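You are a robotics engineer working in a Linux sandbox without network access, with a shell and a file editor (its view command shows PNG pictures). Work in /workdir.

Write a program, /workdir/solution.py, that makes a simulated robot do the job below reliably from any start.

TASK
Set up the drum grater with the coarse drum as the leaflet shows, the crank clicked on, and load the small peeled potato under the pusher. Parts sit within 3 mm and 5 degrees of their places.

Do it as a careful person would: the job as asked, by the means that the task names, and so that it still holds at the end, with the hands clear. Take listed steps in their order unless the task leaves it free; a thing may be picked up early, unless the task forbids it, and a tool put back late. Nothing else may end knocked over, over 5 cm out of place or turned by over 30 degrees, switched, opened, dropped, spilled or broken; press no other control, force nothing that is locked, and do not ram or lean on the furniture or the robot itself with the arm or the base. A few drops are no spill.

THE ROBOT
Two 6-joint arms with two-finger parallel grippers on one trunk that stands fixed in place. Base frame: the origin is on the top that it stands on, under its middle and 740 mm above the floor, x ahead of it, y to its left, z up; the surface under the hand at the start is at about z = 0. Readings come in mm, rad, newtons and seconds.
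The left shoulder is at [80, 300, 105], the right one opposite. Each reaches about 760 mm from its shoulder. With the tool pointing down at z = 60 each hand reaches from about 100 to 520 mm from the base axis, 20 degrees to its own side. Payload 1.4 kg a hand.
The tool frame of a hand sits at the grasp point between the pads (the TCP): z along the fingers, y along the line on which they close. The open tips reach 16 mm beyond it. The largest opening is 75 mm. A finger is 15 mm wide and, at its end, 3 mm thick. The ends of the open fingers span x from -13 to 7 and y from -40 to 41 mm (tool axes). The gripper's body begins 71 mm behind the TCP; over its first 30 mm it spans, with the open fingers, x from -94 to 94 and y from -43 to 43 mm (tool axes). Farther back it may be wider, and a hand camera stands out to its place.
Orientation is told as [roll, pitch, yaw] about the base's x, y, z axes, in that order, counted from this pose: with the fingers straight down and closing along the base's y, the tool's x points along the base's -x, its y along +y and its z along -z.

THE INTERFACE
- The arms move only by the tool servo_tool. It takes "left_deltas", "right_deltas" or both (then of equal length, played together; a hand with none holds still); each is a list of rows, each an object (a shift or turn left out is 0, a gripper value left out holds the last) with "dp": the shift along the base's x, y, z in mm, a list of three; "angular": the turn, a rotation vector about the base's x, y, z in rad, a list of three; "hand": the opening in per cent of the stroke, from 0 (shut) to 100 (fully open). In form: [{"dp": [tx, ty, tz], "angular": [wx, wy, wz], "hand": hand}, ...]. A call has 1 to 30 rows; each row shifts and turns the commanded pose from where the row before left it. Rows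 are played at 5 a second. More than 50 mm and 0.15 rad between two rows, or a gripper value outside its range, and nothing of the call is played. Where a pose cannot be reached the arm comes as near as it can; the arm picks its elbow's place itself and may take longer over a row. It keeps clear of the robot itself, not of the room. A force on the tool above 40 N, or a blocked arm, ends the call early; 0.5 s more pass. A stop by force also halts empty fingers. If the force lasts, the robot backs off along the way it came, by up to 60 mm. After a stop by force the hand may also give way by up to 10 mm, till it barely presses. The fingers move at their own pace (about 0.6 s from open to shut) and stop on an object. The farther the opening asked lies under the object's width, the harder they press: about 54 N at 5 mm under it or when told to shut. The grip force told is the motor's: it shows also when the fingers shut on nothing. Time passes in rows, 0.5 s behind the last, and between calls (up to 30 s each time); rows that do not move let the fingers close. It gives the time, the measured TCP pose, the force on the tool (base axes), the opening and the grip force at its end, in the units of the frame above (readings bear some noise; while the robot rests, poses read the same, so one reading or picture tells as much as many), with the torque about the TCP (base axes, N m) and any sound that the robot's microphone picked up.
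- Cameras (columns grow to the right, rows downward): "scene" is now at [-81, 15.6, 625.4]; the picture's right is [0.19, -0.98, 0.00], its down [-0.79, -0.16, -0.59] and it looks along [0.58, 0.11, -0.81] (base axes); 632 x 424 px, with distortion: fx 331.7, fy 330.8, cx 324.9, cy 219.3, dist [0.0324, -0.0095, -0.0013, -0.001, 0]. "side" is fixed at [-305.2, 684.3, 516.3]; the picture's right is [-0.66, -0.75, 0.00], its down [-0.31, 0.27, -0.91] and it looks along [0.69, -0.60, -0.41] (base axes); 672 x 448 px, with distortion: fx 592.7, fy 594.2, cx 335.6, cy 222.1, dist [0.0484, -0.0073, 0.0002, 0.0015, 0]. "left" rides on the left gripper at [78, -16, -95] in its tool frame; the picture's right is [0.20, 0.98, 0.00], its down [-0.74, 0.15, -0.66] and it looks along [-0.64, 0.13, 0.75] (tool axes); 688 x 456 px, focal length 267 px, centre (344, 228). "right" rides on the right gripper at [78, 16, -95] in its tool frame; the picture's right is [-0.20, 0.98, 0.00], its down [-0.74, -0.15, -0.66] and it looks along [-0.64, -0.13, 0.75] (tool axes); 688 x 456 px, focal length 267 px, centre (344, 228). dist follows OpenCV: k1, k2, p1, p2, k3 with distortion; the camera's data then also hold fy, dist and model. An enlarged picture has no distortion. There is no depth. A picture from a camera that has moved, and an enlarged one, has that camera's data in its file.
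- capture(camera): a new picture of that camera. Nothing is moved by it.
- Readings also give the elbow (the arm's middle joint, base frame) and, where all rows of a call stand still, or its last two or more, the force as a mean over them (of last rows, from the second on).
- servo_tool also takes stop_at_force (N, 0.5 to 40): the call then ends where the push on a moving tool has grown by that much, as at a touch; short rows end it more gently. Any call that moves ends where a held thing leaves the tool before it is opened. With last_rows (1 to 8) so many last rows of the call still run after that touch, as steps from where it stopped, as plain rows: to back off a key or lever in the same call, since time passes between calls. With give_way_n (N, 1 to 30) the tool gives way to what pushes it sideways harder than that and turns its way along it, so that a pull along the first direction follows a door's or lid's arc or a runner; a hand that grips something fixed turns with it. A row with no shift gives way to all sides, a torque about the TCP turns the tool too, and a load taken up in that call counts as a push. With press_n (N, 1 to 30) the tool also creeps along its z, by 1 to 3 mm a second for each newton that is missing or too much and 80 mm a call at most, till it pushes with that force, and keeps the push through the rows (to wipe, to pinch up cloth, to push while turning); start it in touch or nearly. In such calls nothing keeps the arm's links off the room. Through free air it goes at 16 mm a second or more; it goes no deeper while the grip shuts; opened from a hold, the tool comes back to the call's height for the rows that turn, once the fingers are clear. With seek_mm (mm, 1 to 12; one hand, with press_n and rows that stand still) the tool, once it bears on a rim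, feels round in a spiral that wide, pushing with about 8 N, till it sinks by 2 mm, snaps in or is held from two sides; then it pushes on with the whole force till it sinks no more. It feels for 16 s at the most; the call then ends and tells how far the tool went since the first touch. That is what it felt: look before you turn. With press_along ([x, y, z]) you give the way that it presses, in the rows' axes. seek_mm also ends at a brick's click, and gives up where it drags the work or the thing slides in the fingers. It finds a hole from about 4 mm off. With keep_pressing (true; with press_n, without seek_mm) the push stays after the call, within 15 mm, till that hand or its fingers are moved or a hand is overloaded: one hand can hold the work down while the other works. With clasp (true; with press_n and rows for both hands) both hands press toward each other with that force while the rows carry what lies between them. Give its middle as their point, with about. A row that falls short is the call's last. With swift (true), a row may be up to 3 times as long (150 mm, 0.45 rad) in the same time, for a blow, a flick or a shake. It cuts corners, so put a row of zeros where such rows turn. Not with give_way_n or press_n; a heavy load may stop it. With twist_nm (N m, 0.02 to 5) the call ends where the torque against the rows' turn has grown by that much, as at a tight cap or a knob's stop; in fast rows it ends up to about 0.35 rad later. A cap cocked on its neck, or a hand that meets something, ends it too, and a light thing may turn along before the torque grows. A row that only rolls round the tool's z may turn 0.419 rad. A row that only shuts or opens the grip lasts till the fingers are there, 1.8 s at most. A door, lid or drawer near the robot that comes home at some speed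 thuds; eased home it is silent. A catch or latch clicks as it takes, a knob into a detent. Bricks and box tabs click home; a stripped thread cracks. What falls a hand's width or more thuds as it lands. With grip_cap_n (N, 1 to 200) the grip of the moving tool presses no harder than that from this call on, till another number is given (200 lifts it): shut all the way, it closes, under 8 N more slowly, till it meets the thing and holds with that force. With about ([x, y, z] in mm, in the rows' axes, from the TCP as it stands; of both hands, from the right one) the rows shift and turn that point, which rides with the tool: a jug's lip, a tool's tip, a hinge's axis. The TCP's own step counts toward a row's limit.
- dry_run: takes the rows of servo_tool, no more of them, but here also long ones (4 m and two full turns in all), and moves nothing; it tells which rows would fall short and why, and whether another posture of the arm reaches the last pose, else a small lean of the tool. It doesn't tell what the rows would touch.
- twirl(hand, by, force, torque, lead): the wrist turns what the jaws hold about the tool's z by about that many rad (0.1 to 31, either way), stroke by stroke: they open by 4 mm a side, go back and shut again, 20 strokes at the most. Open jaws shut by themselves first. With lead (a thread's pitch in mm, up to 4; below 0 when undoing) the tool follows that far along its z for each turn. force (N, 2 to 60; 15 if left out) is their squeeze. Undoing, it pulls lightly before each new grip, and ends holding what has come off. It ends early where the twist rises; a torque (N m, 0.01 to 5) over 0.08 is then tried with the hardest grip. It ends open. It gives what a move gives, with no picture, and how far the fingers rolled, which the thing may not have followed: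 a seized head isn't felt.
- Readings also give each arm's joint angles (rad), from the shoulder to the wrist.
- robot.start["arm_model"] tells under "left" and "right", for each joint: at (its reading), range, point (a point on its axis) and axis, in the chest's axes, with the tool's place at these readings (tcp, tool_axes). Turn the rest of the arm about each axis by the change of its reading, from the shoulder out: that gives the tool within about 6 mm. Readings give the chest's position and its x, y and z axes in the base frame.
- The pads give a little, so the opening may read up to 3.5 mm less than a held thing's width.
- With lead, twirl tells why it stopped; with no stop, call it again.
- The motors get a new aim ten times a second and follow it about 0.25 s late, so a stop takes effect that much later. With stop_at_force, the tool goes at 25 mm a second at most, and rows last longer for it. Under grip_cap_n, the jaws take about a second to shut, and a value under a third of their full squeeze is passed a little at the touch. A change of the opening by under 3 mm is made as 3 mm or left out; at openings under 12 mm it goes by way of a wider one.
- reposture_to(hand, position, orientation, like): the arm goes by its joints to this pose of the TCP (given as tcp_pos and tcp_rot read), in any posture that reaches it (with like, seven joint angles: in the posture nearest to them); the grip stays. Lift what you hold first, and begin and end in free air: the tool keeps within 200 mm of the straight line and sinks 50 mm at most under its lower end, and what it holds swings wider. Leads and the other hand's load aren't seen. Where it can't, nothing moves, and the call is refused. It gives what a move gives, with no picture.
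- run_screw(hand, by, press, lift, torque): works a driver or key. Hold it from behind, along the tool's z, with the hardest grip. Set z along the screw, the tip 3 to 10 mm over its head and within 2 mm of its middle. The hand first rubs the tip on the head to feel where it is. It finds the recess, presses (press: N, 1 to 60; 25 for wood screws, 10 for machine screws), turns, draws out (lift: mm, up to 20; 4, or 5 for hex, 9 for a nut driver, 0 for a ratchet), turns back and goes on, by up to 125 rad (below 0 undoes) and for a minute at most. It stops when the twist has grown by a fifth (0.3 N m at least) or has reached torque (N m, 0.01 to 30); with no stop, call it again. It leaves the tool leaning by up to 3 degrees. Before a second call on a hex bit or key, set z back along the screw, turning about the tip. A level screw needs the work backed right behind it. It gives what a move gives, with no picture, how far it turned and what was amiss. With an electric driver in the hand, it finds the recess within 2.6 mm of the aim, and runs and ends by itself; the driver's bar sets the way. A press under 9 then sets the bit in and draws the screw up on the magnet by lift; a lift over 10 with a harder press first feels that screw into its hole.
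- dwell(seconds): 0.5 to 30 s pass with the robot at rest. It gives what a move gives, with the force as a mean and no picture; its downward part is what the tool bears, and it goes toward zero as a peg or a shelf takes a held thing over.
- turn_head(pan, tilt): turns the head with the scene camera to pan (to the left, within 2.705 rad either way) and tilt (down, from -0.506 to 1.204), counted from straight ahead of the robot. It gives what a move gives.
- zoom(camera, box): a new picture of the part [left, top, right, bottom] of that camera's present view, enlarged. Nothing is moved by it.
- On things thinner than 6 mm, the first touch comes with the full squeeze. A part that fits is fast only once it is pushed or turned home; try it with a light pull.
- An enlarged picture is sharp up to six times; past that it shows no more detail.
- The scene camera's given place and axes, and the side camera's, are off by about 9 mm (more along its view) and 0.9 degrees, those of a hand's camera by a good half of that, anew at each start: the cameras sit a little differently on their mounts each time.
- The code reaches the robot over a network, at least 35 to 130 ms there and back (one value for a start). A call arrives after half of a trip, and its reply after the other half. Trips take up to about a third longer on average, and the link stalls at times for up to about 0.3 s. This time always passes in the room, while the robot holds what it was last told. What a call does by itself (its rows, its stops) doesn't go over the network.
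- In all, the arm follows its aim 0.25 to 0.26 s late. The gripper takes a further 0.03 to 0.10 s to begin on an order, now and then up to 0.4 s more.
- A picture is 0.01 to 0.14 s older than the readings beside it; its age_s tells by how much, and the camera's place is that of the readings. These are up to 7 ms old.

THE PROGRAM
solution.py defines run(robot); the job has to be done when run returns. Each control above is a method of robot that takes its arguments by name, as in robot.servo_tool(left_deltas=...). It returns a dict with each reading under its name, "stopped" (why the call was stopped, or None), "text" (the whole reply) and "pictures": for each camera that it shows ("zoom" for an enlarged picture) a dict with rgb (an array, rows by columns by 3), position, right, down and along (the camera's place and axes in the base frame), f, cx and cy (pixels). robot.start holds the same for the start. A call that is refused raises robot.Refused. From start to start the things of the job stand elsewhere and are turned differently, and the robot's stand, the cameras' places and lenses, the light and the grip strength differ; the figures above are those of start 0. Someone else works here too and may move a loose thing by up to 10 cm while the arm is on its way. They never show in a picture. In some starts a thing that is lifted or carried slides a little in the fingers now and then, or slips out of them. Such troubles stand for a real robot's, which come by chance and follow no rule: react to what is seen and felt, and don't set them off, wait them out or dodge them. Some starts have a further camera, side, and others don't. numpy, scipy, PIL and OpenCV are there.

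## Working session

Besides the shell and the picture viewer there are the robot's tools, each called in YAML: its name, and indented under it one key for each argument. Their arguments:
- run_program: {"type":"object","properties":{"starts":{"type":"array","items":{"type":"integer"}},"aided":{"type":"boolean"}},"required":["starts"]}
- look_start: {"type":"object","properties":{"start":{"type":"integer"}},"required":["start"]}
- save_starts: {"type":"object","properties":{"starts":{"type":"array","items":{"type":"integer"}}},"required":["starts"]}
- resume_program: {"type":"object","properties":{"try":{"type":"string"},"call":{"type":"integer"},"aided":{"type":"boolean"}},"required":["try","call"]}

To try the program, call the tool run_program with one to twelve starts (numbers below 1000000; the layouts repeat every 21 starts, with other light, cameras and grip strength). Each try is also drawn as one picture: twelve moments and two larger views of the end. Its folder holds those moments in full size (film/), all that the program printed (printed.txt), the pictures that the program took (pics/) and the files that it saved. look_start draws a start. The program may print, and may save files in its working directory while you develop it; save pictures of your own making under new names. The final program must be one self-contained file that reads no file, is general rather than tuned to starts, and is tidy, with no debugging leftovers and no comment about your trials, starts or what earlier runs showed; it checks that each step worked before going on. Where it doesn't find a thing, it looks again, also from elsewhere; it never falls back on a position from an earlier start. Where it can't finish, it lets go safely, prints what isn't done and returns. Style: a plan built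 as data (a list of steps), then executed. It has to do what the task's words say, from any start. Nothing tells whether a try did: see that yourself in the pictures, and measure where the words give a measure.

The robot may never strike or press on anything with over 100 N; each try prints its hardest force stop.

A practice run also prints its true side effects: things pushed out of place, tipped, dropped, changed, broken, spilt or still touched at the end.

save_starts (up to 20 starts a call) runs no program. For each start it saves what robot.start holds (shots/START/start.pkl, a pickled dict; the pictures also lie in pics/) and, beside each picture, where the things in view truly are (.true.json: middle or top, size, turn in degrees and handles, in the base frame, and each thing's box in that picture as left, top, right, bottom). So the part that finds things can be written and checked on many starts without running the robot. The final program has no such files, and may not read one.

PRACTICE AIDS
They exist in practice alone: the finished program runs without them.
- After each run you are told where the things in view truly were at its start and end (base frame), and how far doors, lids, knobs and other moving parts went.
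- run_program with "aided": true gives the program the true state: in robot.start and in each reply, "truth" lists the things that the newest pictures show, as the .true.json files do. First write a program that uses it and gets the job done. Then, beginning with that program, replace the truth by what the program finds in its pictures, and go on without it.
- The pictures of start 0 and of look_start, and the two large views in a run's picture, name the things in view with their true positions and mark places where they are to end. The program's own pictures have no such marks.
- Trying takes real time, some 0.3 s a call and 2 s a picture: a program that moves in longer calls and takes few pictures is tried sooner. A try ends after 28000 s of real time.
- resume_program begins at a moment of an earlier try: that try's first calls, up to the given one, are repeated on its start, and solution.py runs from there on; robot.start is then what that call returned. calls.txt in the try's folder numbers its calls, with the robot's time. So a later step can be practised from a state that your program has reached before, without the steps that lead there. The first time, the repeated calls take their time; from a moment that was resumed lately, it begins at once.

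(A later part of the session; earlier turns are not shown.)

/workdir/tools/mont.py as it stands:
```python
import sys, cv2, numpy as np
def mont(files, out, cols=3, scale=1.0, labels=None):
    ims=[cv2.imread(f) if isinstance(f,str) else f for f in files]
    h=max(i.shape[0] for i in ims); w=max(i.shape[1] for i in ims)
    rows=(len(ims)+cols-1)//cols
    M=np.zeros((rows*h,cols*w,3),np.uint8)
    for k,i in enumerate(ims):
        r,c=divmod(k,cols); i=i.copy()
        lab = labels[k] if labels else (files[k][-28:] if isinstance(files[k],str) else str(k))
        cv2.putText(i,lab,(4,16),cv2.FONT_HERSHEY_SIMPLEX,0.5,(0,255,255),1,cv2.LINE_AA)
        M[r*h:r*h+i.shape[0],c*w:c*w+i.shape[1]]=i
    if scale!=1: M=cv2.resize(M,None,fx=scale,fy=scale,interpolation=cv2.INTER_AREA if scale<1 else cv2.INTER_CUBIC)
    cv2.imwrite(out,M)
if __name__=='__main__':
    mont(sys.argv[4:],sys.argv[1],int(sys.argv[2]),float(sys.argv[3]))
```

run_program:
  starts: [1,2,6,8]

```text
start 1: the program ran to its end; ended at 989 s after 734 calls; force stops 0; side effects: none; picture: runs/026_start1/film.png
truly, at the start (base frame, mm): drum grater base middle [211.0, -136.0, 52.0], turned -21.0 degrees; small steel bowl middle [356.0, 196.0, 35.0], turned -90.0 degrees; grater housing middle [375.0, -325.0, 88.0], turned -78.0 degrees; locking pin middle [231.0, -310.0, 31.0], turned -88.0 degrees; coarse grating drum middle [253.0, 66.0, 41.0], turned 90.0 degrees; small peeled potato middle [173.0, 69.0, 23.0], turned -172.0 degrees; potato pusher middle [354.0, -474.0, 47.0], turned -118.0 degrees; grater crank middle [244.0, -433.0, 21.0], turned -2.0 degrees; orange napkin middle [274.0, 369.0, 17.0], its own corners [[375.0, 437.0, 1.0], [328.0, 362.0,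 1.0], [208.0, 280.0, 1.0], [163.0, 383.0, 1.0]], 28% lying open; drum grater leaflet middle [549.0, 140.0, 133.0], turned -89.0 degrees; drum board middle [308.0, 124.0, 12.0], turned -90.0 degrees; fine grating drum middle [358.0, 66.0, 41.0], turned 90.0 degrees; housing board middle [300.0, -376.0, 13.0], turned -92.0 degrees
truly, at the end (base frame, mm): drum grater base middle [246.0, -127.0, 52.0], turned -91.0 degrees; small steel bowl middle [248.0, -92.0, 38.0], turned -107.0 degrees; grater housing middle [246.0, -171.0, 158.0], turned -91.0 degrees; locking pin middle [241.0, -172.0, 91.0], turned 89.0 degrees; coarse grating drum middle [246.0, -175.0, 141.0], turned -1.0 degrees; small peeled potato middle [173.0, 69.0, 23.0], turned -172.0 degrees; potato pusher middle [354.0, -474.0, 47.0], turned -118.0 degrees; grater crank middle [169.0, -209.0, 11.0], turned 151.0 degrees; orange napkin middle [274.0, 369.0, 17.0], its own corners [[375.0, 437.0, 1.0], [328.0, 362.0, 1.0], [208.0, 280.0, 1.0], [163.0, 383.0, 1.0]], 28% lying open; housing board middle [300.0, -376.0, 13.0], turned -92.0 degrees
Trouble: the crank is not where it was.
Trouble: no hand can bring the crank to its place.
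Trouble: no hand can bring the crank to its place.
Trouble: no hand can bring the crank to its place.
Trouble: no hand can bring the crank to its place.
Not done: push the crank on the shaft.
Not done: click the crank home.
Not done: hang the crank straight down.
Not done: load the potato.
Not done: set the pusher in the hopper.
Not done: ease the pusher down on the potato.

start 2: the program ran to its end; ended at 1559 s after 1251 calls; force stops 0; side effects: none; picture: runs/026_start2/film.png
truly, at the start (base frame, mm): drum grater base middle [216.0, 25.0, 52.0], turned 21.0 degrees; small steel bowl middle [306.0, 346.0, 35.0], turned -90.0 degrees; grater housing middle [341.0, -181.0, 88.0], turned -57.0 degrees; locking pin middle [187.0, -165.0, 31.0], turned -87.0 degrees; coarse grating drum middle [203.0, 216.0, 41.0], turned 90.0 degrees; small peeled potato middle [196.0, 344.0, 31.0], turned -70.0 degrees; potato pusher middle [341.0, -385.0, 42.0], turned 131.0 degrees; grater crank middle [204.0, -288.0, 21.0], turned 0.0 degrees; drum grater leaflet middle [521.0, 268.0, 133.0], turned -91.0 degrees; fine grating drum middle [308.0, 216.0, 41.0], turned 90.0 degrees; sev press leaflet middle [507.0, -173.0, 133.0], turned -90.0 degrees; drum board middle [258.0, 274.0, 12.0], turned -90.0 degrees; housing board middle [258.0, -230.0, 13.0], turned -90.0 degrees; orange napkin middle [224.0, 519.0, 17.0], its own corners [[325.0, 587.0, 1.0], [278.0, 512.0, 1.0], [158.0, 430.0, 1.0], [113.0, 533.0, 1.0]], 28% lying open
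truly, at the end (base frame, mm): drum grater base middle [242.0, 23.0, 52.0], turned -90.0 degrees; small steel bowl middle [242.0, 59.0, 38.0], turned -124.0 degrees; grater housing middle [243.0, -21.0, 158.0], turned -88.0 degrees; locking pin middle [238.0, -22.0, 91.0], turned 91.0 degrees; coarse grating drum middle [243.0, -25.0, 141.0], turned -176.0 degrees; small peeled potato middle [243.0, -24.0, 189.0], turned -170.0 degrees; potato pusher middle [253.0, -22.0, 254.0], turned -88.0 degrees; grater crank middle [245.0, -91.0, 116.0], turned -25.0 degrees; orange napkin middle [224.0, 519.0, 17.0], its own corners [[325.0, 587.0, 1.0], [278.0, 512.0, 1.0], [158.0, 430.0, 1.0], [113.0, 533.0, 1.0]], 28% lying open; drum board middle [258.0, 274.0, 12.0], turned -90.0 degrees
truly, parts that move: window handle turns from 0 (shut) to 90 (open) degrees: 0 at the start, 0 to 0 on the way, 0 at the end
Trouble: a move ended early: right hand out of reach, approached as far as the arm can: row 6 (row 6: the arm would meet the robot's body; short by 5.0 mm and 0.0 rad).
Trouble: the fingers did not close on the crank.
Trouble: no hand can bring the crank to its place.
Trouble: the potato is not to be seen.
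Trouble: the potato is not to be seen.
Trouble: the potato is not to be seen.
Trouble: the potato is not to be seen.
Trouble: the potato is not to be seen.
Not done: load the potato.
Not done: set the pusher in the hopper.
Not done: ease the pusher down on the potato.

start 6: the program ran to its end; ended at 1852 s after 1646 calls; force stops 0; side effects: none; picture: runs/026_start6/film.png
truly, at the start (base frame, mm): drum grater base middle [280.0, -124.0, 52.0], turned -87.0 degrees; small steel bowl middle [356.0, 196.0, 35.0], turned -90.0 degrees; grater housing middle [414.0, -216.0, 31.0], turned 15.0 degrees; locking pin middle [232.0, -330.0, 31.0], turned -88.0 degrees; coarse grating drum middle [253.0, 66.0, 41.0], turned 90.0 degrees; small peeled potato middle [163.0, 200.0, 21.0], turned 114.0 degrees; potato pusher middle [388.0, -474.0, 47.0], turned 162.0 degrees; grater crank middle [247.0, -453.0, 21.0], turned -1.0 degrees; orange napkin middle [274.0, 369.0, 17.0], its own corners [[375.0, 437.0, 1.0], [328.0, 362.0, 1.0], [208.0, 280.0, 1.0], [163.0, 383.0, 1.0]], 28% lying open; sev press leaflet middle [584.0, -326.0, 133.0], turned -90.0 degrees; housing board middle [302.0, -396.0, 13.0], turned -91.0 degrees; drum grater leaflet middle [558.0, 183.0, 133.0], turned -87.0 degrees; drum board middle [308.0, 124.0, 12.0], turned -90.0 degrees; fine grating drum middle [358.0, 66.0, 41.0], turned 90.0 degrees
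truly, at the end (base frame, mm): drum grater base middle [280.0, -125.0, 52.0], turned -87.0 degrees; small steel bowl middle [279.0, -90.0, 38.0], turned -68.0 degrees; grater housing middle [283.0, -169.0, 158.0], turned -87.0 degrees; locking pin middle [278.0, -171.0, 91.0], turned -87.0 degrees; coarse grating drum middle [283.0, -172.0, 141.0], turned 3.0 degrees; small peeled potato middle [163.0, 200.0, 21.0], turned 114.0 degrees; potato pusher middle [388.0, -474.0, 47.0], turned 162.0 degrees; grater crank middle [244.0, -210.0, 21.0], turned -158.0 degrees; housing board middle [302.0, -396.0, 13.0], turned -91.0 degrees; orange napkin middle [274.0, 369.0, 17.0], its own corners [[375.0, 437.0, 1.0], [328.0, 362.0, 1.0], [208.0, 280.0, 1.0], [163.0, 383.0, 1.0]], 28% lying open
Trouble: the bowl does not go in.
Trouble: the bowl does not go in.
Trouble: the bowl does not go in.
Trouble: a move ended early: stopped in row 10 (right hand): the held thing left the tool; the commanded pose is now the measured one.
Trouble: no hand can bring the crank to its place.
Trouble: no hand can bring the crank to its place.
Trouble: no hand can bring the crank to its place.
Trouble: no hand can bring the crank to its place.
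Not done: push the crank on the shaft.
Not done: click the crank home.
Not done: hang the crank straight down.
Not done: load the potato.
Not done: set the pusher in the hopper.
Not done: ease the pusher down on the potato.

start 8: the program ran to its end; ended at 1220 s after 880 calls; force stops 0; side effects: none; picture: runs/026_start8/film.png
truly, at the start (base frame, mm): drum grater base middle [250.0, -138.0, 52.0], turned -86.0 degrees; small steel bowl middle [359.0, 184.0, 34.0], turned -91.0 degrees; grater housing middle [408.0, -125.0, 41.0], turned 121.0 degrees; locking pin middle [231.0, -318.0, 31.0], turned -88.0 degrees; coarse grating drum middle [253.0, 57.0, 41.0], turned 46.0 degrees; small peeled potato middle [171.0, 210.0, 20.0], turned 20.0 degrees; potato pusher middle [397.0, -537.0, 42.0], turned 14.0 degrees; grater crank middle [244.0, -441.0, 21.0], turned -2.0 degrees; sev press leaflet middle [557.0, -323.0, 133.0], turned -90.0 degrees; orange napkin middle [274.0, 369.0, 17.0], its own corners [[375.0, 436.0, 1.0], [328.0, 362.0, 1.0], [208.0, 280.0, 1.0], [163.0, 383.0, 1.0]], 28% lying open; housing board middle [300.0, -385.0, 13.0], turned -92.0 degrees; drum grater leaflet middle [557.0, 176.0, 133.0], turned -86.0 degrees; drum board middle [310.0, 114.0, 12.0], turned -91.0 degrees; fine grating drum middle [358.0, 55.0, 41.0], turned 46.0 degrees
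truly, at the end (base frame, mm): drum grater base middle [252.0, -139.0, 52.0], turned -84.0 degrees; small steel bowl middle [248.0, -101.0, 38.0], turned -118.0 degrees; grater housing middle [257.0, -183.0, 158.0], turned -84.0 degrees; locking pin middle [252.0, -184.0, 91.0], turned 94.0 degrees; coarse grating drum middle [257.0, -187.0, 141.0], turned 5.0 degrees; small peeled potato middle [171.0, 210.0, 20.0], turned 20.0 degrees; potato pusher middle [398.0, -537.0, 42.0], turned 14.0 degrees; grater crank middle [222.0, -256.0, 20.0], turned 124.0 degrees; housing board middle [300.0, -385.0, 13.0], turned -92.0 degrees; orange napkin middle [274.0, 369.0, 17.0], its own corners [[375.0, 436.0, 1.0], [328.0, 362.0, 1.0], [208.0, 280.0, 1.0], [163.0, 383.0, 1.0]], 28% lying open
Trouble: no hand can bring the crank to its place.
Trouble: no hand can bring the crank to its place.
Trouble: no hand can bring the crank to its place.
Trouble: no hand can bring the crank to its place.
Trouble: no hand can bring the crank to its place.
Not done: push the crank on the shaft.
Not done: click the crank home.
Not done: hang the crank straight down.
Not done: load the potato.
Not done: set the pusher in the hopper.
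Not done: ease the pusher down on the potato.
```

```bash
cd /workdir; cat tools/l.sh; for s in 1 8; do echo ==== $s; awk '/slide_on_crank/{f=1} f' runs/026_start$s/log.txt | cut -c1-330 | head -48; done
```

```text
#!/bin/sh
# l.sh run start [from] [width] [to] : short log without looks
sed -n "/${3:-take_stock}/,/${5:-NEVER}/p" /workdir/runs/$1_start$2/log.txt | grep -v '^ *[~^]*$\|take_stock$\|^  \. boa\|^ *\. (\|\] look' | sed 's/missing \[\] //; s/ fin\[[^]]*\]//; s/ [0-9]*r\]/]/' | cut -c1-${4:-200}
==== 1
[569 726s 888r] slide_on_crank crank
  . [3.5 3.6 5.1 5.1]
  [569 726s 892r] pick right crank grip([ 44.   0. -52.] w21 back48)
    [574 738s 902r] look 66 s:boa82,cra69 r:cra57 | cra 7.5/1.6
    . (1.0) (0.5)
    [578 742s 906r] look 67 s:boa83,cra0 r:cra0 | cra 0.0/0.0
    [578 742s 906r] TROUBLE the crank is not where it was
[578 742s 906r] take_stock
  . boa81 boa75 bas68 fin59 pus64 pot73 cra0 hou77 bow65 dru56 pin76
  [593 751s 922r] survey 68 missing [] bas[247,-126,52] fin[359,67,38] hou<0.1 0.3> bow<0.0 1.4> dru<0.1 1.7> pus[353,-474,47] pot[173,69,22] pin<0.9 2.7> cra[250,-358,21]
[593 751s 922r] slide_on_crank crank
  . [3.4 4.  5.1 5.1]
  [593 751s 923r] pick right crank grip([ 44.   0. -52.] w21 back48)
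    [598 762s 931r] look 69 s:boa79,cra66 r:cra59 | cra 11.1/1.0
    . (1.6) (1.1) (1.2) (0.7) (0.4)
    [605 767s 936r] look 70 s:boa79,cra66 r:cra62 | cra 1.4/0.6
    . (1.3) (0.4)
    [609 771s 939r] look 71 s:boa80,cra63 r:cra61 | cra 2.0/0.7
    . (2.0) (0.4)
    [612 772s 942r] look 72 s:boa80,cra64 r:cra62 | cra 0.4/0.0
    . opening 20.5
    [616 777s 948r] look 73 s:cra65 r:cra54 | cra 1.6/0.3
  . seat 5.1
  [616 777s 948r] bear_on drum 
    [623 795s 967r] look 74 s:hou76,dru67,bow86,pin67 l:hou83,dru84,pin70 | dru 1.8/0.9
    . (1.4) (1.0) (0.7) (0.6)
    [629 799s 972r] look 75 s:hou76,dru65,bow83,pin65 l:hou82,dru84,pin71 | dru 1.2/0.2
    . (2.0 F1) (0.7) (0.7) (0.9) (0.7) (0.6)
    [637 806s 980r] look 76 s:hou75,dru64,bow84,pin70 l:hou83,dru82,pin78 | dru 0.9/0.1
  [637 806s 980r] push left drum 2
    . 10.9/0/3 5.4/0/7 5.1/0/7
  [640 809s 985r] insert right left
    [644 813s 995r] look 77 s:hou77,dru54,cra60,pin78 r:boa91,cra59 | cra 0.2/0.8 hou 5.2/1.1
    . (1.6) (0.7) (0.5)
    [649 816s 1003r] look 78 s:hou76,dru55,cra60,pin78 r:boa72,cra59 | cra 0.3/0.3 hou 1.5/0.5
    . off 1.5 0.4 (1.2) (1.4) (0.4)
    [654 820s 1009r] look 79 s:hou77,dru56,cra60,pin79 r:boa71,cra61 | cra 0.1/0.4 hou 1.1/0.2
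    . off 0.6 0.6 25.8/0/1/3 22.6/0/1/4 20.1/0/0/3 17.2/0/1/4 14.8/0/1/2 9.1/0/3/4 6.4/0/2/4 5.5/1/5/5 3.7/1/5/4 3.5/2/6/5 3.0/3/7/6 2.6/4/7/8 2.1/5/8/9 1.9/7/10/11 1.5/9/13/12 0.9/11/13/14 left -4.7
  [672 837s 1045r] let_go right housing
    . <<674 heard: thud>>
[675 842s 1050r] take_stock
  . boa79 boa75 bas67 fin60 pus64 pot74 hou77 bow66 dru60 pin77
  [694 866s 1074r] survey 80 missing [] bas[247,-126,52] fin[359,67,38] hou<0.1 0.4> bow<0.0 1.4> dru<0.1 1.4> pus[353,-474,47] pot[173,69,22] pin<0.9 2.8> cra[168,-209,12]
[694 866s 1074r] slide_on_crank crank
  . [inf inf inf inf] [inf inf inf inf] [inf inf inf inf]
  [694 866s 1134r] TROUBLE no hand can bring the crank to its place
[694 866s 1134r] take_stock
  . boa81 boa75 bas68 fin60 pus65 pot74 cra66 hou78 bow66 dru61 pin76
==== 8
[709 917s 1140r] slide_on_crank crank
  . [3.1 3.2 5.  5. ]
  [709 917s 1145r] pick right crank grip([ 44.   0. -52.] w21 back48)
    [714 930s 1156r] look 79 s:boa84,cra78 r:cra27 | cra 16.0/1.4
    . (1.1) (1.4) (1.0) (1.1) (0.9) (1.1) (0.6)
    [723 939s 1163r] look 80 s:boa86,cra39 r:cra51 | cra 15.7/6.2
    . (3.7 F3) (2.7 F4) (2.7 F6) (2.8 F4) (2.0 F4) (1.4) (1.5) (1.5) (1.6) (1.5) (1.5)
    [737 952s 1179r] look 81 s:boa87,cra37 r:cra58 | cra 2.3/0.7
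    . (2.6 F4) (2.0) (1.5) (1.5) (1.2) (1.2) (1.4)
    [745 959s 1189r] look 82 s:boa87,cra36 r:cra77 | cra 3.1/2.5
    . opening 20.4
    [749 965s 1200r] look 83 s:boa88,cra20 r:cra58 | cra 1.8/1.2
  . seat 5.1
  [749 965s 1201r] bear_on drum 
    [755 983s 1223r] look 84 s:boa72,hou76,dru75,bow81,pin78 l:boa81,hou77,dru87,pin64 | dru 1.8/1.0
    . (1.1) (1.0) (0.8) (0.4)
    [761 988s 1230r] look 85 s:boa71,hou76,dru75,bow80,pin75 l:boa80,hou77,dru87,pin66 | dru 0.5/0.2
    . (1.3) (3.5 F1) (2.6 F0) (1.0) (1.0) (0.9) (1.0)
    [770 995s 1240r] look 86 s:boa72,hou78,dru71,bow79,pin78 l:boa77,hou83,dru86,pin66 | dru 0.8/0.3
  [770 995s 1240r] push left drum 2
    . 10.8/0/3 4.9/0/9 4.6/0/10
  [773 1000s 1247r] insert right left
    [777 1004s 1258r] look 87 s:boa65,hou81,dru67,bow87,cra72,pin82 r:boa81,cra66 | cra 0.7/2.7 hou 5.5/0.4
    . (3.8 F2) (1.4) (2.4 F1) (0.5)
    [783 1009s 1269r] look 88 s:boa68,hou81,dru70,bow82,cra70,pin85 r:boa79,cra68 | cra 0.2/0.1 hou 1.3/0.3
    . off 1.0 0.1 (2.0) (1.3) (1.3) (1.5) (1.4) (1.8) (0.6)
    [791 1014s 1283r] look 89 s:boa71,hou81,dru71,bow87,cra69,pin82 r:boa77,cra67 | cra 0.1/0.1 hou 0.6/0.1
    . off 0.3 0.1 26.1/0/0/3 21.6/0/0/4 19.5/0/2/3 15.8/0/2/4 11.7/0/1/4 7.6/0/2/4 5.0/0/3/4 4.7/1/5/4 3.5/2/6/5 2.9/3/8/7 1.8/4/7/7 1.6/5/9/9 1.3/7/10/10 0.9/9/11/11 0.8/11/12/12 left -5.3
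  [808 1032s 1326r] let_go right housing
    . <<810 heard: thud>>
[811 1037s 1336r] take_stock
  . boa81 boa70 bas72 fin65 pus69 pot85 hou78 bow74 dru54 pin82
  [830 1062s 1367r] survey 90 missing [] bas[252,-139,52] fin[360,56,38] hou<0.5 0.5> bow<0.0 1.7> dru<0.2 0.4> pus[397,-538,42] pot[171,209,22] pin<0.8 2.7> cra[230,-264,4]
[830 1062s 1367r] slide_on_crank crank
  . [inf inf inf inf] [inf inf inf inf] [inf inf inf inf]
  [830 1062s 1435r] TROUBLE no hand can bring the crank to its place
[830 1062s 1435r] take_stock
  . boa85 boa70 bas72 fin65 pus70 pot85 cra70 hou79 bow74 dru54 pin82
  [840 1062s 1456r] survey 91 missing [] bas[252,-139,52] fin[360,56,38] hou<0.5 0.6> bow<0.0 1.7> dru<0.3 0.3> pus[397,-538,42] pot[171,209,22] pin<0.8 2.7> cra[227,-262,9]
[840 1062s 1456r] slide_on_crank crank
  . [inf inf inf inf] [inf inf inf inf] [inf inf inf inf]
  [840 1062s 1523r] TROUBLE no hand can bring the crank to its place
[840 1062s 1523r] take_stock
  . boa85 boa70 bas73 fin65 pus68 pot85 cra70 hou79 bow75 dru55 pin82
  [850 1062s 1542r] survey 92 missing [] bas[252,-139,52] fin[360,56,38] hou<0.5 0.6> bow<0.0 1.7> dru<0.2 0.3> pus[397,-538,42] pot[171,209,22] pin<0.8 2.7> cra[225,-260,14]
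[850 1062s 1542r] slide_on_crank crank
  . [inf inf inf inf] [inf inf inf inf] [inf inf inf inf]
  [850 1062s 1609r] TROUBLE no hand can bring the crank to its place
```

```bash
cd /workdir; python tools/mont.py view/m.png 3 0.9 runs/026_start1/v079_*.jpg runs/026_start8/v089_*.jpg $(ls runs/023_start0/v0*_scene.jpg | head -0) runs/026_start1/v066_right.jpg runs/026_start1/v067_right.jpg; awk '/slide_on_crank/{f=1} f' runs/023_start0/log.txt | grep -A12 "insert right" | cut -c1-300 | head -20; awk '/slide_on_crank/{f=1} f' runs/026_start2/log.txt | grep -v "look\|^ *\. (\|^  \. boa" | cut -c1-300 | head -70
```

```text
  [819 975s 985r] insert right left
    [823 979s 997r] look 97 s:boa40,hou89,dru70,bow65,cra52,pin81 r:boa76,bas59,cra55 | cra 1.5/3.4 hou 3.6/1.4
    . (2.4 F2) (2.2 F1) (1.0) (0.7) (0.8) (0.6) (0.6)
    [832 988s 1014r] look 98 s:boa42,hou90,dru71,cra52,pin81 r:boa84,bas55,hou74,cra54 | cra 0.8/0.5 hou 2.1/0.3
    . off 1.7 0.7 (2.4 F1) (1.7) (1.9) (0.9) (0.6)
    [838 992s 1023r] look 99 s:boa42,hou90,dru71,cra51,pin82 r:boa88,bas53,hou75,cra53 | cra 0.1/0.1 hou 0.4/0.2
    . off 0.4 0.4 25.3/0/1/5 22.2/0/1/5 19.7/0/0/4 17.4/0/0/5 13.2/0/1/5 6.7/0/3/5 6.0/1/5/6 5.7/2/4/6 5.1/3/6/7 4.7/4/6/7 4.5/5/8/9 4.1/7/10/10 <<851 heard: snap>> 3.2/9/13/12 left -2.8
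  [853 1006s 1055r] let_go right housing
[856 1012s 1063r] take_stock
  . boa66 boa69 fin63 pus64 pot76 bas53 hou88 bow61 dru62 pin80 seated crank 0.51
  [875 1038s 1091r] survey 100 missing [] fin[407,217,42] hou<-0.9 0.8 0.3> bow<1.2 0.4 0.7> dru<0.2 0.1 0.4> pus[406,-305,41] pot[182,327,37] pin<1.3 2.8 4.1> bas[295,34,52] cra<-0.3 0.5 6.9>
[875 1038s 1091r] hang_crank crank
  [880 1053s 1103r] look 101 s:boa36,hou91,bow49,cra50,pin76 r:boa70,bas64,hou70,bow58,cra49,pin53 | cra 2.6/2.3
--
  [1058 1271s 1320r] insert right
    [1062 1278s 1327r] look 124 s:boa46,boa62,hou87,dru84,bow81,pus72,cra53,pin81 r:pus53 | pus 0.8/1.0 hou 6.6/0.4
    . (0.7) (1.3) (1.0) (2.0 F1) (1.3) (0.5)
    [1070 1284s 1334r] look 125 s:boa44,boa63,hou87,bow81,pus68,cra54,pin80 r:pus53 | pus 0.1/0.1 hou 1.6/0.5
    . off 1.3 0.2 (0.6) (0.7) (0.8) (0.8) (0.6) (0.6)
    [1078 1290s 1341r] look 126 s:boa44,boa63,hou88,bow84,pus66,cra55,pin80 r:hou66,pus53 | pus 0.4/0.4 hou 0.8/0.3
[647 856s 1063r] slide_on_crank crank
  . [3.4 3.8 4.6 4.6]
  [647 856s 1069r] pick right crank grip([ 44.   0. -52.] w21 back48)
    . opening 0.0
    [682 900s 1110r] TROUBLE the fingers did not close on the crank
[682 900s 1110r] take_stock
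  [699 914s 1129r] survey 73 missing [] bas[242,24,52] fin[309,218,39] hou<-0.7 0.7> bow<0.0 0.5> dru<0.3 0.4> pus[339,-390,38] pot[196,346,32] cra[219,-258,15] pin<0.9 2.1>
[699 914s 1129r] slide_on_crank crank
  . [inf inf inf inf] [inf inf inf inf] [inf inf inf inf]
  [699 914s 1203r] TROUBLE no hand can bring the crank to its place
[699 914s 1203r] take_stock
  [709 914s 1226r] survey 74 missing [] bas[242,24,52] fin[309,218,39] hou<-0.7 0.7> bow<0.0 0.5> dru<0.4 0.4> pus[340,-390,38] pot[196,346,32] cra[216,-256,20] pin<0.9 2.3>
[709 914s 1226r] slide_on_crank crank
  . [3.5 4.3 4.6 4.6]
  [709 914s 1228r] pick right crank grip([ 44.   0. -52.] w21 back48)
    . opening 20.1
  . seat 5.0
  [750 991s 1283r] bear_on drum 
  [770 1018s 1315r] push left drum 2
    . 11.1/0/2 7.1/0/4 7.0/0/5
  [773 1022s 1320r] insert right left
    . off 3.9 1.6 (1.4) (0.9) (1.2) (1.4) (0.6) (0.8) (0.9)
    . off 1.1 0.8 (1.3) (0.7) (0.6)
    . off 0.2 0.9 26.0/0/-0/4 22.0/0/1/4 20.1/0/1/3 16.6/0/1/2 10.3/0/4/3 5.9/0/5/3 5.8/1/5/5 4.5/1/6/6 4.5/2/6/7 4.2/3/8/6 4.1/4/7/7 3.7/5/9/9 3.0/7/10/10 <<813 heard: snap>> 2.3/9/12/9 left -4.6
  [815 1063s 1408r] let_go right housing
[818 1068s 1416r] take_stock
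  [837 1093s 1443r] survey 87 missing [] bas[242,24,52] fin[309,218,39] hou<0.4 0.3> bow<0.0 0.6> dru<-0.0 0.8> pus[340,-390,38] pot[196,346,32] pin<0.8 2.6> cra<-1.0 5.5>
[837 1093s 1443r] hang_crank crank
  . opening 21.2
  . knob off 6.1 (4.8 F3) (3.9 F2) (2.8 F2) (2.3 F3) (2.1 F1)
  . knob off 2.8 (2.8 F1) (2.8 F1) (2.4 F1)
  . knob off 2.3 (2.4 F1) (1.5) (1.3) (1.4) (1.1) (1.1) (1.1)
  [876 1139s 1492r] let_go right
[881 1144s 1498r] take_stock
  [893 1156s 1510r] survey 95 missing [] bas[242,24,52] fin[309,218,39] hou<-0.3 0.4> bow<0.0 0.5> pus[340,-390,38] pot[196,346,32] pin<0.9 2.5> cra<-1.0 0.5> dru<0.2 0.8>
[893 1156s 1510r] fit potato
  . [2.6 2.6 3.2 3.2]
  [893 1156s 1511r] pick left potato grip([0. 0. 0.] w42 back49)
    . opening 44.4
  . seat 2.8
  [916 1184s 1532r] insert left
    . off 0.1 0.3 (1.1) (0.7) (0.6) (0.4)
    . off 0.4 0.3 11.7/0/0 8.6/0/0 6.3/0/0 3.7/0/0 1.5/0/0 0.8/1/1 left -2.3
  [942 1214s 1564r] let_go left housing
[945 1219s 1569r] take_stock
  [959 1234s 1587r] survey 103 missing [] bas[242,24,52] fin[309,218,39] hou<-0.2 0.4> bow<0.0 0.4> pus[340,-390,38] pot<0.0 0.7> pin<1.0 2.5> cra<-1.0 0.8> dru<0.2 0.8>
[959 1234s 1587r] fit pusher
  . [1.7 2.3 4.7 4.7]
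  [959 1234s 1591r] pick right pusher grip([ 0.  0. 69.] w29 back48)
    . opening 28.9
  . seat 4.7
  [988 1270s 1624r] insert right
    . watch 0.76 of 141
    . off 0.3 0.6 (2.4 F1) (2.8 F2) (1.7) (1.2) (1.1) (0.6)
    . off 0.6 0.6 26.7/0/0 23.8/0/1 20.6/0/0 17.2/0/2 12.7/0/2 13.2/1/1 13.1/2/3 13.0/3/6 12.0/3/3 12.5/3/5 left 12.0
    . off 1.4 0.5 (1.1) (0.9) (0.6)
    . off 0.7 0.6 28.3/0/1 25.8/0/0 21.7/0/1 18.2/0/1 15.8/0/1 12.6/0/2 12.9/1/2 13.0/2/5 12.3/2/3 12.3/3/5 12.0/3/5 left 11.9
    . off 0.5 0.5 26.0/0/1 21.7/0/1 17.1/0/1 11.1/0/2 11.1/1/2 11.3/2/6 10.8/2/5 left 10.9
  [1072 1371s 1781r] let_go right housing
[1078 1376s 1794r] take_stock
  [1093 1400s 1818r] survey 118 missing ['pusher', 'potato'] bas[242,24,52] fin[309,218,39] hou<2.0 1.0> bow<0.0 0.6> pin<0.7 2.5> cra<-1.2 1.4> dru<0.1 0.9>
  [1107 1414s 1836r] survey 119 missing ['pusher', 'potato'] bas[242,24,52] fin[309,218,39] hou<1.5 0.9> bow<0.0 0.5> pin<0.8 2.5> cra<-1.2 1.3> dru<0.1 0.9>
[1111 1427s 1844r] fit potato
  [1111 1427s 1844r] TROUBLE the potato is not to be seen
[1111 1427s 1844r] take_stock
  [1121 1427s 1852r] survey 120 missing ['pusher', 'potato'] bas[242,24,52] fin[309,218,39] hou<1.1 0.7> bow<0.0 0.6> pin<0.9 2.5> cra<-1.1 1.3> dru<0.1 1.0>
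  [1135 1440s 1867r] survey 121 missing ['pusher', 'potato'] bas[242,24,52] fin[309,218,39] hou<0.9 0.5> bow<0.0 0.5> pin<0.9 2.5> cra<-1.1 1.2> dru<0.2 0.9>
[1139 1454s 1876r] fit potato
  [1139 1454s 1876r] TROUBLE the potato is not to be seen
[1139 1454s 1876r] take_stock
```

View /workdir/view/m.png

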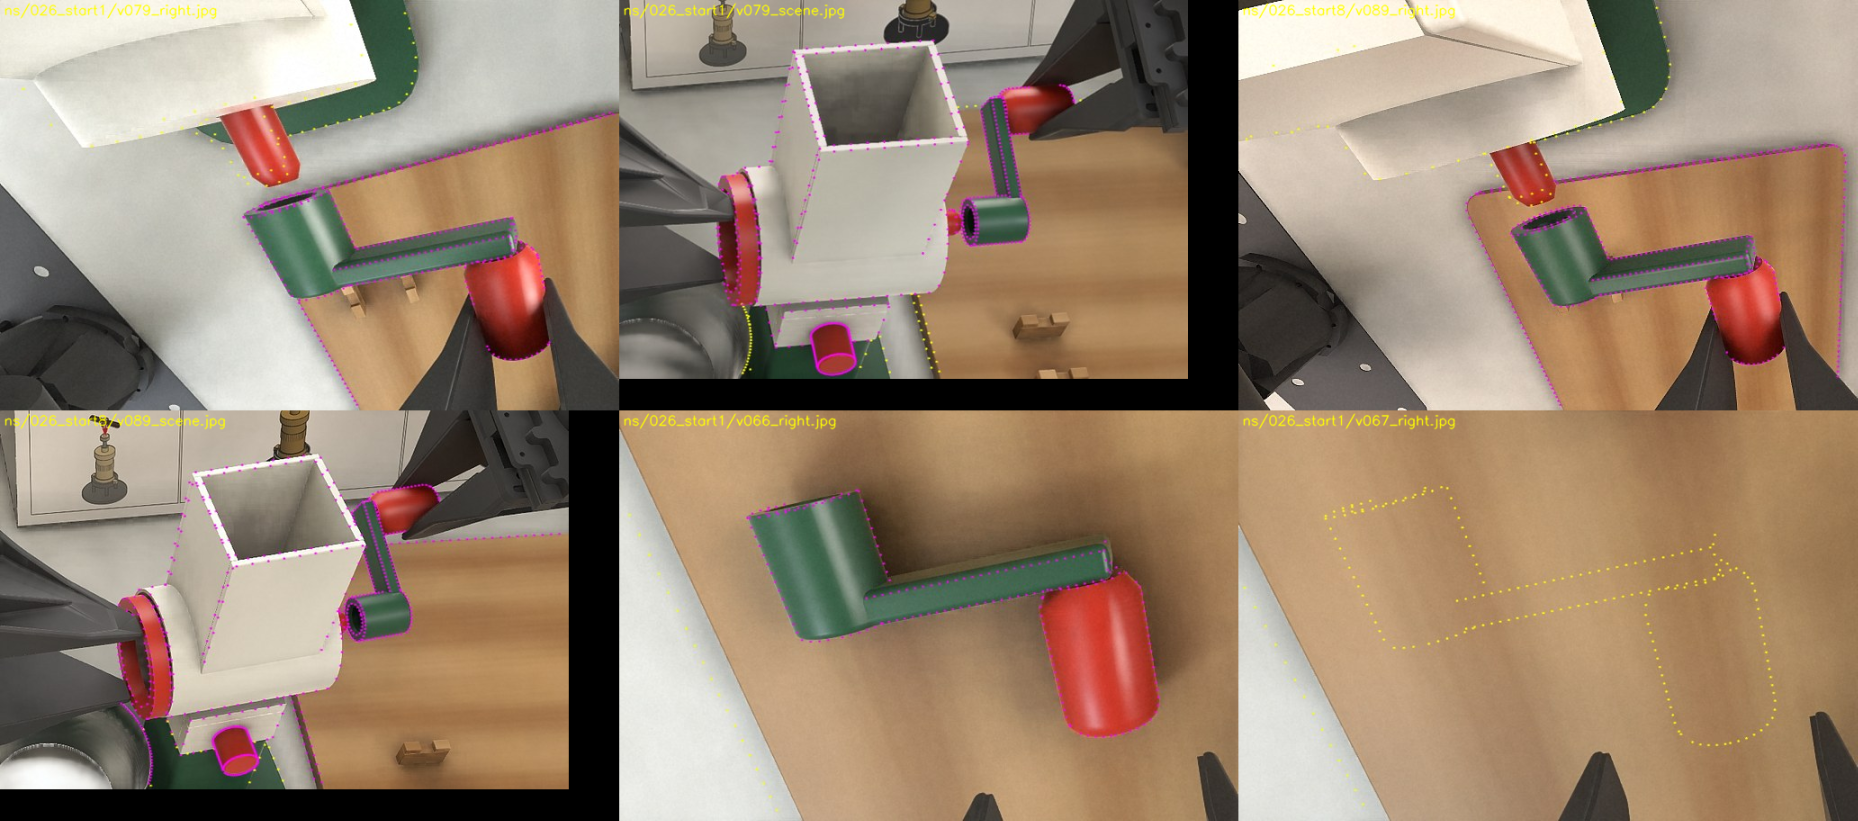

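```bash
cd /workdir; awk '/slide_on_crank/{f=1} f' runs/026_start2/log.txt | head -13 | cut -c1-200; grep -n "hand_over" -A22 runs/026_start2/log.txt | cut -c1-220 | head -30; echo; tools/l.sh 026 6 'fit bowl' 260 'slide_on' | head -40; python tools/mont.py view/m.png 3 0.9 runs/026_start2/v069_right.jpg runs/026_start2/v072_right.jpg runs/026_start2/v072_scene.jpg runs/026_start2/v117_{scene,left,right}.jpg
```

```text
[647 856s 1063r] slide_on_crank crank
  . [3.4 3.8 4.6 4.6]
  [647 856s 1069r] pick right crank grip([ 44.   0. -52.] w21 back48)
    [652 872s 1079r] look 69 s:boa89,cra72 r:cra3 | cra 11.8/1.6
    . (1.3) (1.3) (1.1) (1.2) (0.6) (0.4)
    [660 879s 1085r] look 70 s:boa87,cra75 r:cra3 | cra 1.1/0.1
    . (8.2 F7) (7.8 F11) (7.3 F12) (7.0 F13) (8.2 F9) (7.3 F11) (7.3 F10) (7.2 F10)
    [671 889s 1096r] look 71 s:boa72,cra73 r:cra11 | cra 12.3/1.9
    . (5.7 F13) (7.4 F12) (7.4 F13) (7.0 F12) (6.4 F13) (6.2 F15) (6.1 F15)
    [681 898s 1107r] look 72 s:boa26,cra72 r:cra12 | cra 17.6/2.0
    . opening 0.0
    [682 900s 1110r] TROUBLE the fingers did not close on the crank
[682 900s 1110r] take_stock
94:  [327 434s 535r] hand_over right  grip([6. 0. 0.] w18 back48)
95-    [332 446s 552r] look 38 s:pin70 r:pin61 | pin 2.1/1.8
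96-    [339 462s 573r] look 39 s:pin69 r:pin69 l:boa82,pin64 | pin 3.0/0.2
97-    . (3.2 F1) (0.9) (1.0) (1.1) (1.1) (0.9) (1.0)
98-    [349 469s 584r] look 40 s:pin68 r:pin70 l:boa81,pin69 | pin 1.7/0.5
99-    . (3.2 F2) (1.8) (0.9) (1.3) (0.9) (1.0) (1.2)
100-    [359 478s 597r] look 41 s:pin54 r:pin73 l:boa80,pin63 | pin 1.7/0.3
101-    . opening 16.5
102-    [360 480s 600r] let_go right left hand
103-    [367 496s 621r] look 42 s:pin62 l:boa80,pin65 | pin 0.5/0.3
104-  . seat 7.5
105-  [367 496s 621r] insert left
106-    . watch 0.78 of 80
107-    [376 524s 659r] look 43 s:boa92,boa74,bas55,hou85,bow78,pin71 r:boa54,boa68,bas70,hou64,bow25,pin77 l:boa74,pin56 | pin 0.5/0.3 hou 3.1/1.1
108-    . (4.0 F1) (2.6 F1) (1.2) (1.0) (0.7) (0.8) (0.9)
109-    [386 532s 673r] look 44 s:boa91,boa74,hou88,bow78,pin81 r:boa58,boa68,bas65,hou64,bow29,pin80 l:boa75,pin56 | pin 0.2/0.0 hou 0.6/0.2
110-    . off 0.2 0.7 (1.2) (0.4)
111-    [390 534s 678r] look 45 s:boa91,boa73,hou89,bow80,pin77 r:boa55,boa68,bas64,hou63,bow27,pin68 l:boa78,pin57 | pin 0.2/0.1 hou 0.4/0.2
112-    . off 0.6 0.6 43.0/0/1 40.0/0/-0 37.3/0/0 33.8/0/3 30.2/0/4 29.6/1/4 28.6/2/5 27.9/3/2 21.6/1/1 18.1/0/0 14.7/0/1 9.1/0/1 7.5/0/2 6.7/1/1 4.5/1/2 1.8/1/2 0.6/1/1 left 0.1
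113-  [407 553s 711r] let_go left housing
114-  [413 558s 720r] look 46 s:boa93,boa78,hou86,bow68,pin66 r:boa48,boa67,bas72,hou64,bow27,pin73 l:hou76,bow72,pin46 | pin 2.1/3.4 hou 3.2/0.6
115-[413 558s 720r] take_stock
116-  . boa88 boa79 bas61 fin73 dru66 pus77 pot69 cra58 hou88 bow76 pin78

[24 14s] fit bowl
  . [1.3 1.4 1.3 1.3]
  [24 14s] pick left bowl grip([48.  0. 36.] w2 back63)
    . opening 4.2
  . seat 1.3
  [63 86s] insert left
    . off 6.2 2.1 (6.5 F4) (4.0 F6) (3.9 F6) (3.8 F6)
    . off 3.1 1.4 (3.3 F6) (3.5 F5) (3.3 F5)
    . off 2.5 1.5 (2.8 F5) (2.7 F3) (2.5 F4)
    . off 2.3 1.5 8.3/0/4 8.1/0/5 left 7.4
    . off 2.5 0.6 (2.7 F2) (2.7 F5) (2.9 F6)
    . off 2.5 0.7 (2.6 F6) (2.4 F5) (2.4 F5)
    . off 2.7 0.7 (2.8 F5) (2.8 F5) (2.7 F4)
    . off 2.7 0.6 8.0/0/6 7.5/0/7 left 7.5
    . off 4.1 0.8 (4.2 F7) (4.8 F5) (4.7 F5)
    . off 4.7 0.8 (4.7 F5) (4.8 F7) (4.5 F5)
    . off 4.3 0.8 8.0/0/8 7.5/0/9 left 7.5
    . off 2.3 0.5 (2.4 F4) (2.1 F3) (2.3 F3)
    . off 2.2 0.7 (2.2 F3) (1.8) (1.7) (1.8) (1.8) (1.4) (1.4)
    . off 2.2 0.5 7.8/0/6 7.5/0/6 left 7.1
    . off 1.7 0.6 (1.8) (1.6) (1.6) (1.6) (1.6) (1.8) (1.9)
    . off 2.4 0.7 (2.4 F6) (2.2 F6) (2.2 F6)
    . off 2.6 0.6 7.7/0/1 7.5/1/3 7.6/1/4 left 7.5
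    . off 3.2 0.7 (3.2 F7) (3.2 F5) (3.2 F6)
    . off 3.1 0.6 (3.1 F6) (2.7 F5) (2.8 F6)
    . off 3.0 0.5 8.1/0/8 7.5/0/3 left 7.6
    . off 3.7 0.5 (3.7 F10) (3.8 F8) (3.8 F7)
    . off 3.8 0.7 (3.9 F7) (3.8 F9) (3.6 F9)
    . off 3.7 0.7 7.5/0/6 7.0/0/4 left 7.3
    . off 0.4 0.5 7.9/0/3 8.2/0/2 7.4/1/8 7.5/1/8 left 7.5
    . off 3.7 1.0 (3.8 F6) (3.5 F6) (3.4 F6)
    . off 3.6 1.0 (3.7 F6) (3.8 F7) (3.8 F8)
    . off 3.8 1.1 7.0/0/4 7.2/0/5 left 7.2
    . off 2.0 0.8 (2.1 F11) (1.7) (1.7) (1.9) (1.5) (1.8) (1.5)
    . off 1.7 0.6 (1.8) (1.5) (1.4) (1.4) (1.6) (1.3) (0.9)
    . off 0.4 0.5 7.9/0/4 8.4/0/6 7.6/0/10 7.6/0/11 left 7.3
    [296 274s] TROUBLE the bowl does not go in
  [296 274s] withdraw left
    . opening 3.8 17.0/0/3 15.3/1/-0 15.8/2/2 15.2/3/1 10.7/1/2 10.5/2/2 8.7/2/3 7.5/3/1 3.4/1/2 2.7/2/2 1.8/3/3
  [321 296s] survey 50 bas[281,-124,52] hou[413,-216,32] bow[167,535,284] dru[253,67,39] pus[387,-473,47] pot[163,200,22] cra[247,-453,21] pin[232,-330,31]
```

View /workdir/view/m.png

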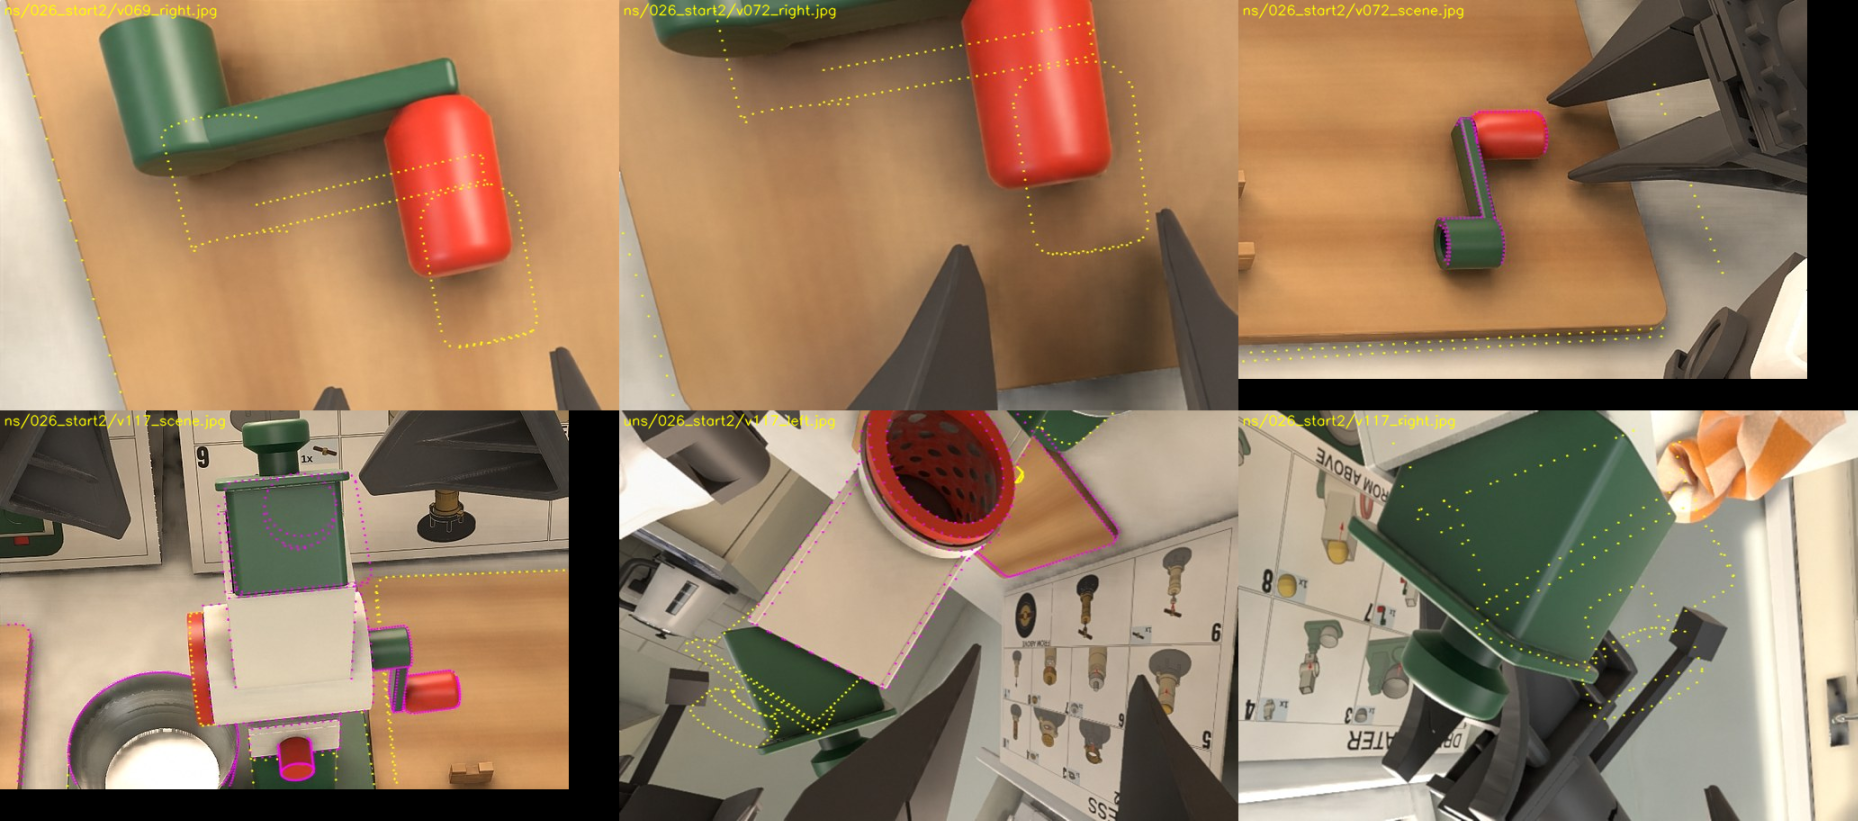

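```bash
cd /workdir; grep -o "survey [0-9]*\|cra\[[^]]*\]" runs/026_start2/log.txt | paste - - | head -12 | tr '\n' ' '; echo; awk '/fit pusher/{f=1} f' runs/026_start2/log.txt | grep look | cut -c1-200; python tools/mont.py view/m.png 3 0.9 runs/026_start2/v11{2,6}_{scene,left,right}.jpg runs/026_start6/v009_{scene,left}.jpg runs/026_start6/v047_scene.jpg
```

```text
survey 1	cra[204,-288,21] survey 7	cra[204,-288,21] survey 18	cra[204,-288,21] survey 30	cra[204,-288,21] survey 33	cra[204,-288,21] survey 47	cra[204,-288,21] survey 53	cra[204,-288,21] survey 63	cra[204,-288,21] survey 68	cra[204,-288,21] survey 73	cra[219,-258,15] survey 74	cra[216,-256,20] survey 87	survey 95 
    [965 1250s 1603r] look 104 s: r:pus68 | pus 6.0/2.1
    [971 1254s 1607r] look 105 s: r:pus70 | pus 2.2/1.2
    [979 1262s 1614r] look 106 r:pus64 | pus 3.2/0.3
    [984 1266s 1617r] look 107 r:pus62 | pus 0.3/0.1
    [988 1270s 1624r] look 108 s:pus83 r:pus69 | pus 1.1/0.5
    [995 1290s 1651r] look 109 s:boa33,boa77,hou87,bow86,pus63,cra66,pin77 l:boa67,hou74,dru68,pus11 r:pus59 | pus 0.3/1.6 hou 11.0/0.8
    [1001 1296s 1663r] look 110 s:boa35,boa76,hou85,bow85,pus65,cra64,pin77 l:boa62,hou75,dru66,pus14 r:pus59 | pus 0.2/0.1 hou 0.4/0.2
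    [1010 1304s 1677r] look 111 s:boa34,boa76,hou86,bow83,pus65,cra64,pin78 l:boa64,hou75,dru67,pus12 r:pus59 | pus 0.0/0.1 hou 0.7/0.2
    [1025 1321s 1706r] look 112 s:boa33,boa76,hou83,bow84,pus64,cra65,pin76 l:boa63,hou75,dru66,pus15 r:pus58 | pus 0.3/0.5 hou 1.2/0.2
    [1034 1330s 1720r] look 113 s:boa35,boa76,hou82,bow83,pus64,cra62,pin78 l:boa65,hou76,dru66,pus12 r:pus59 | pus 0.1/0.5 hou 1.2/0.4
    [1040 1336s 1732r] look 114 s:boa35,boa76,hou86,bow85,pus61,cra64,pin79 l:boa64,hou75,dru66,pus11 r:pus58 | pus 0.0/0.0 hou 0.9/0.2
    [1056 1352s 1758r] look 115 s:boa34,boa76,hou86,bow84,pus64,cra61,pin77 l:boa65,hou74,dru64,pus12 r:pus57 | pus 0.4/0.6 hou 1.7/0.2
    [1065 1361s 1769r] look 116 s:boa34,boa76,hou86,bow82,pus64,cra62,pin79 l:boa66,hou74,dru64,pus5 r:pus57 | pus 0.1/0.1 hou 1.5/0.4
  [1078 1376s 1794r] look 117 s:boa30,boa73,hou88,bow79,pus35,cra65,pin78 l:boa61,hou73,dru64,pus0 r:pus6 | pus 9.7/12.1 hou 1.1/0.1
```

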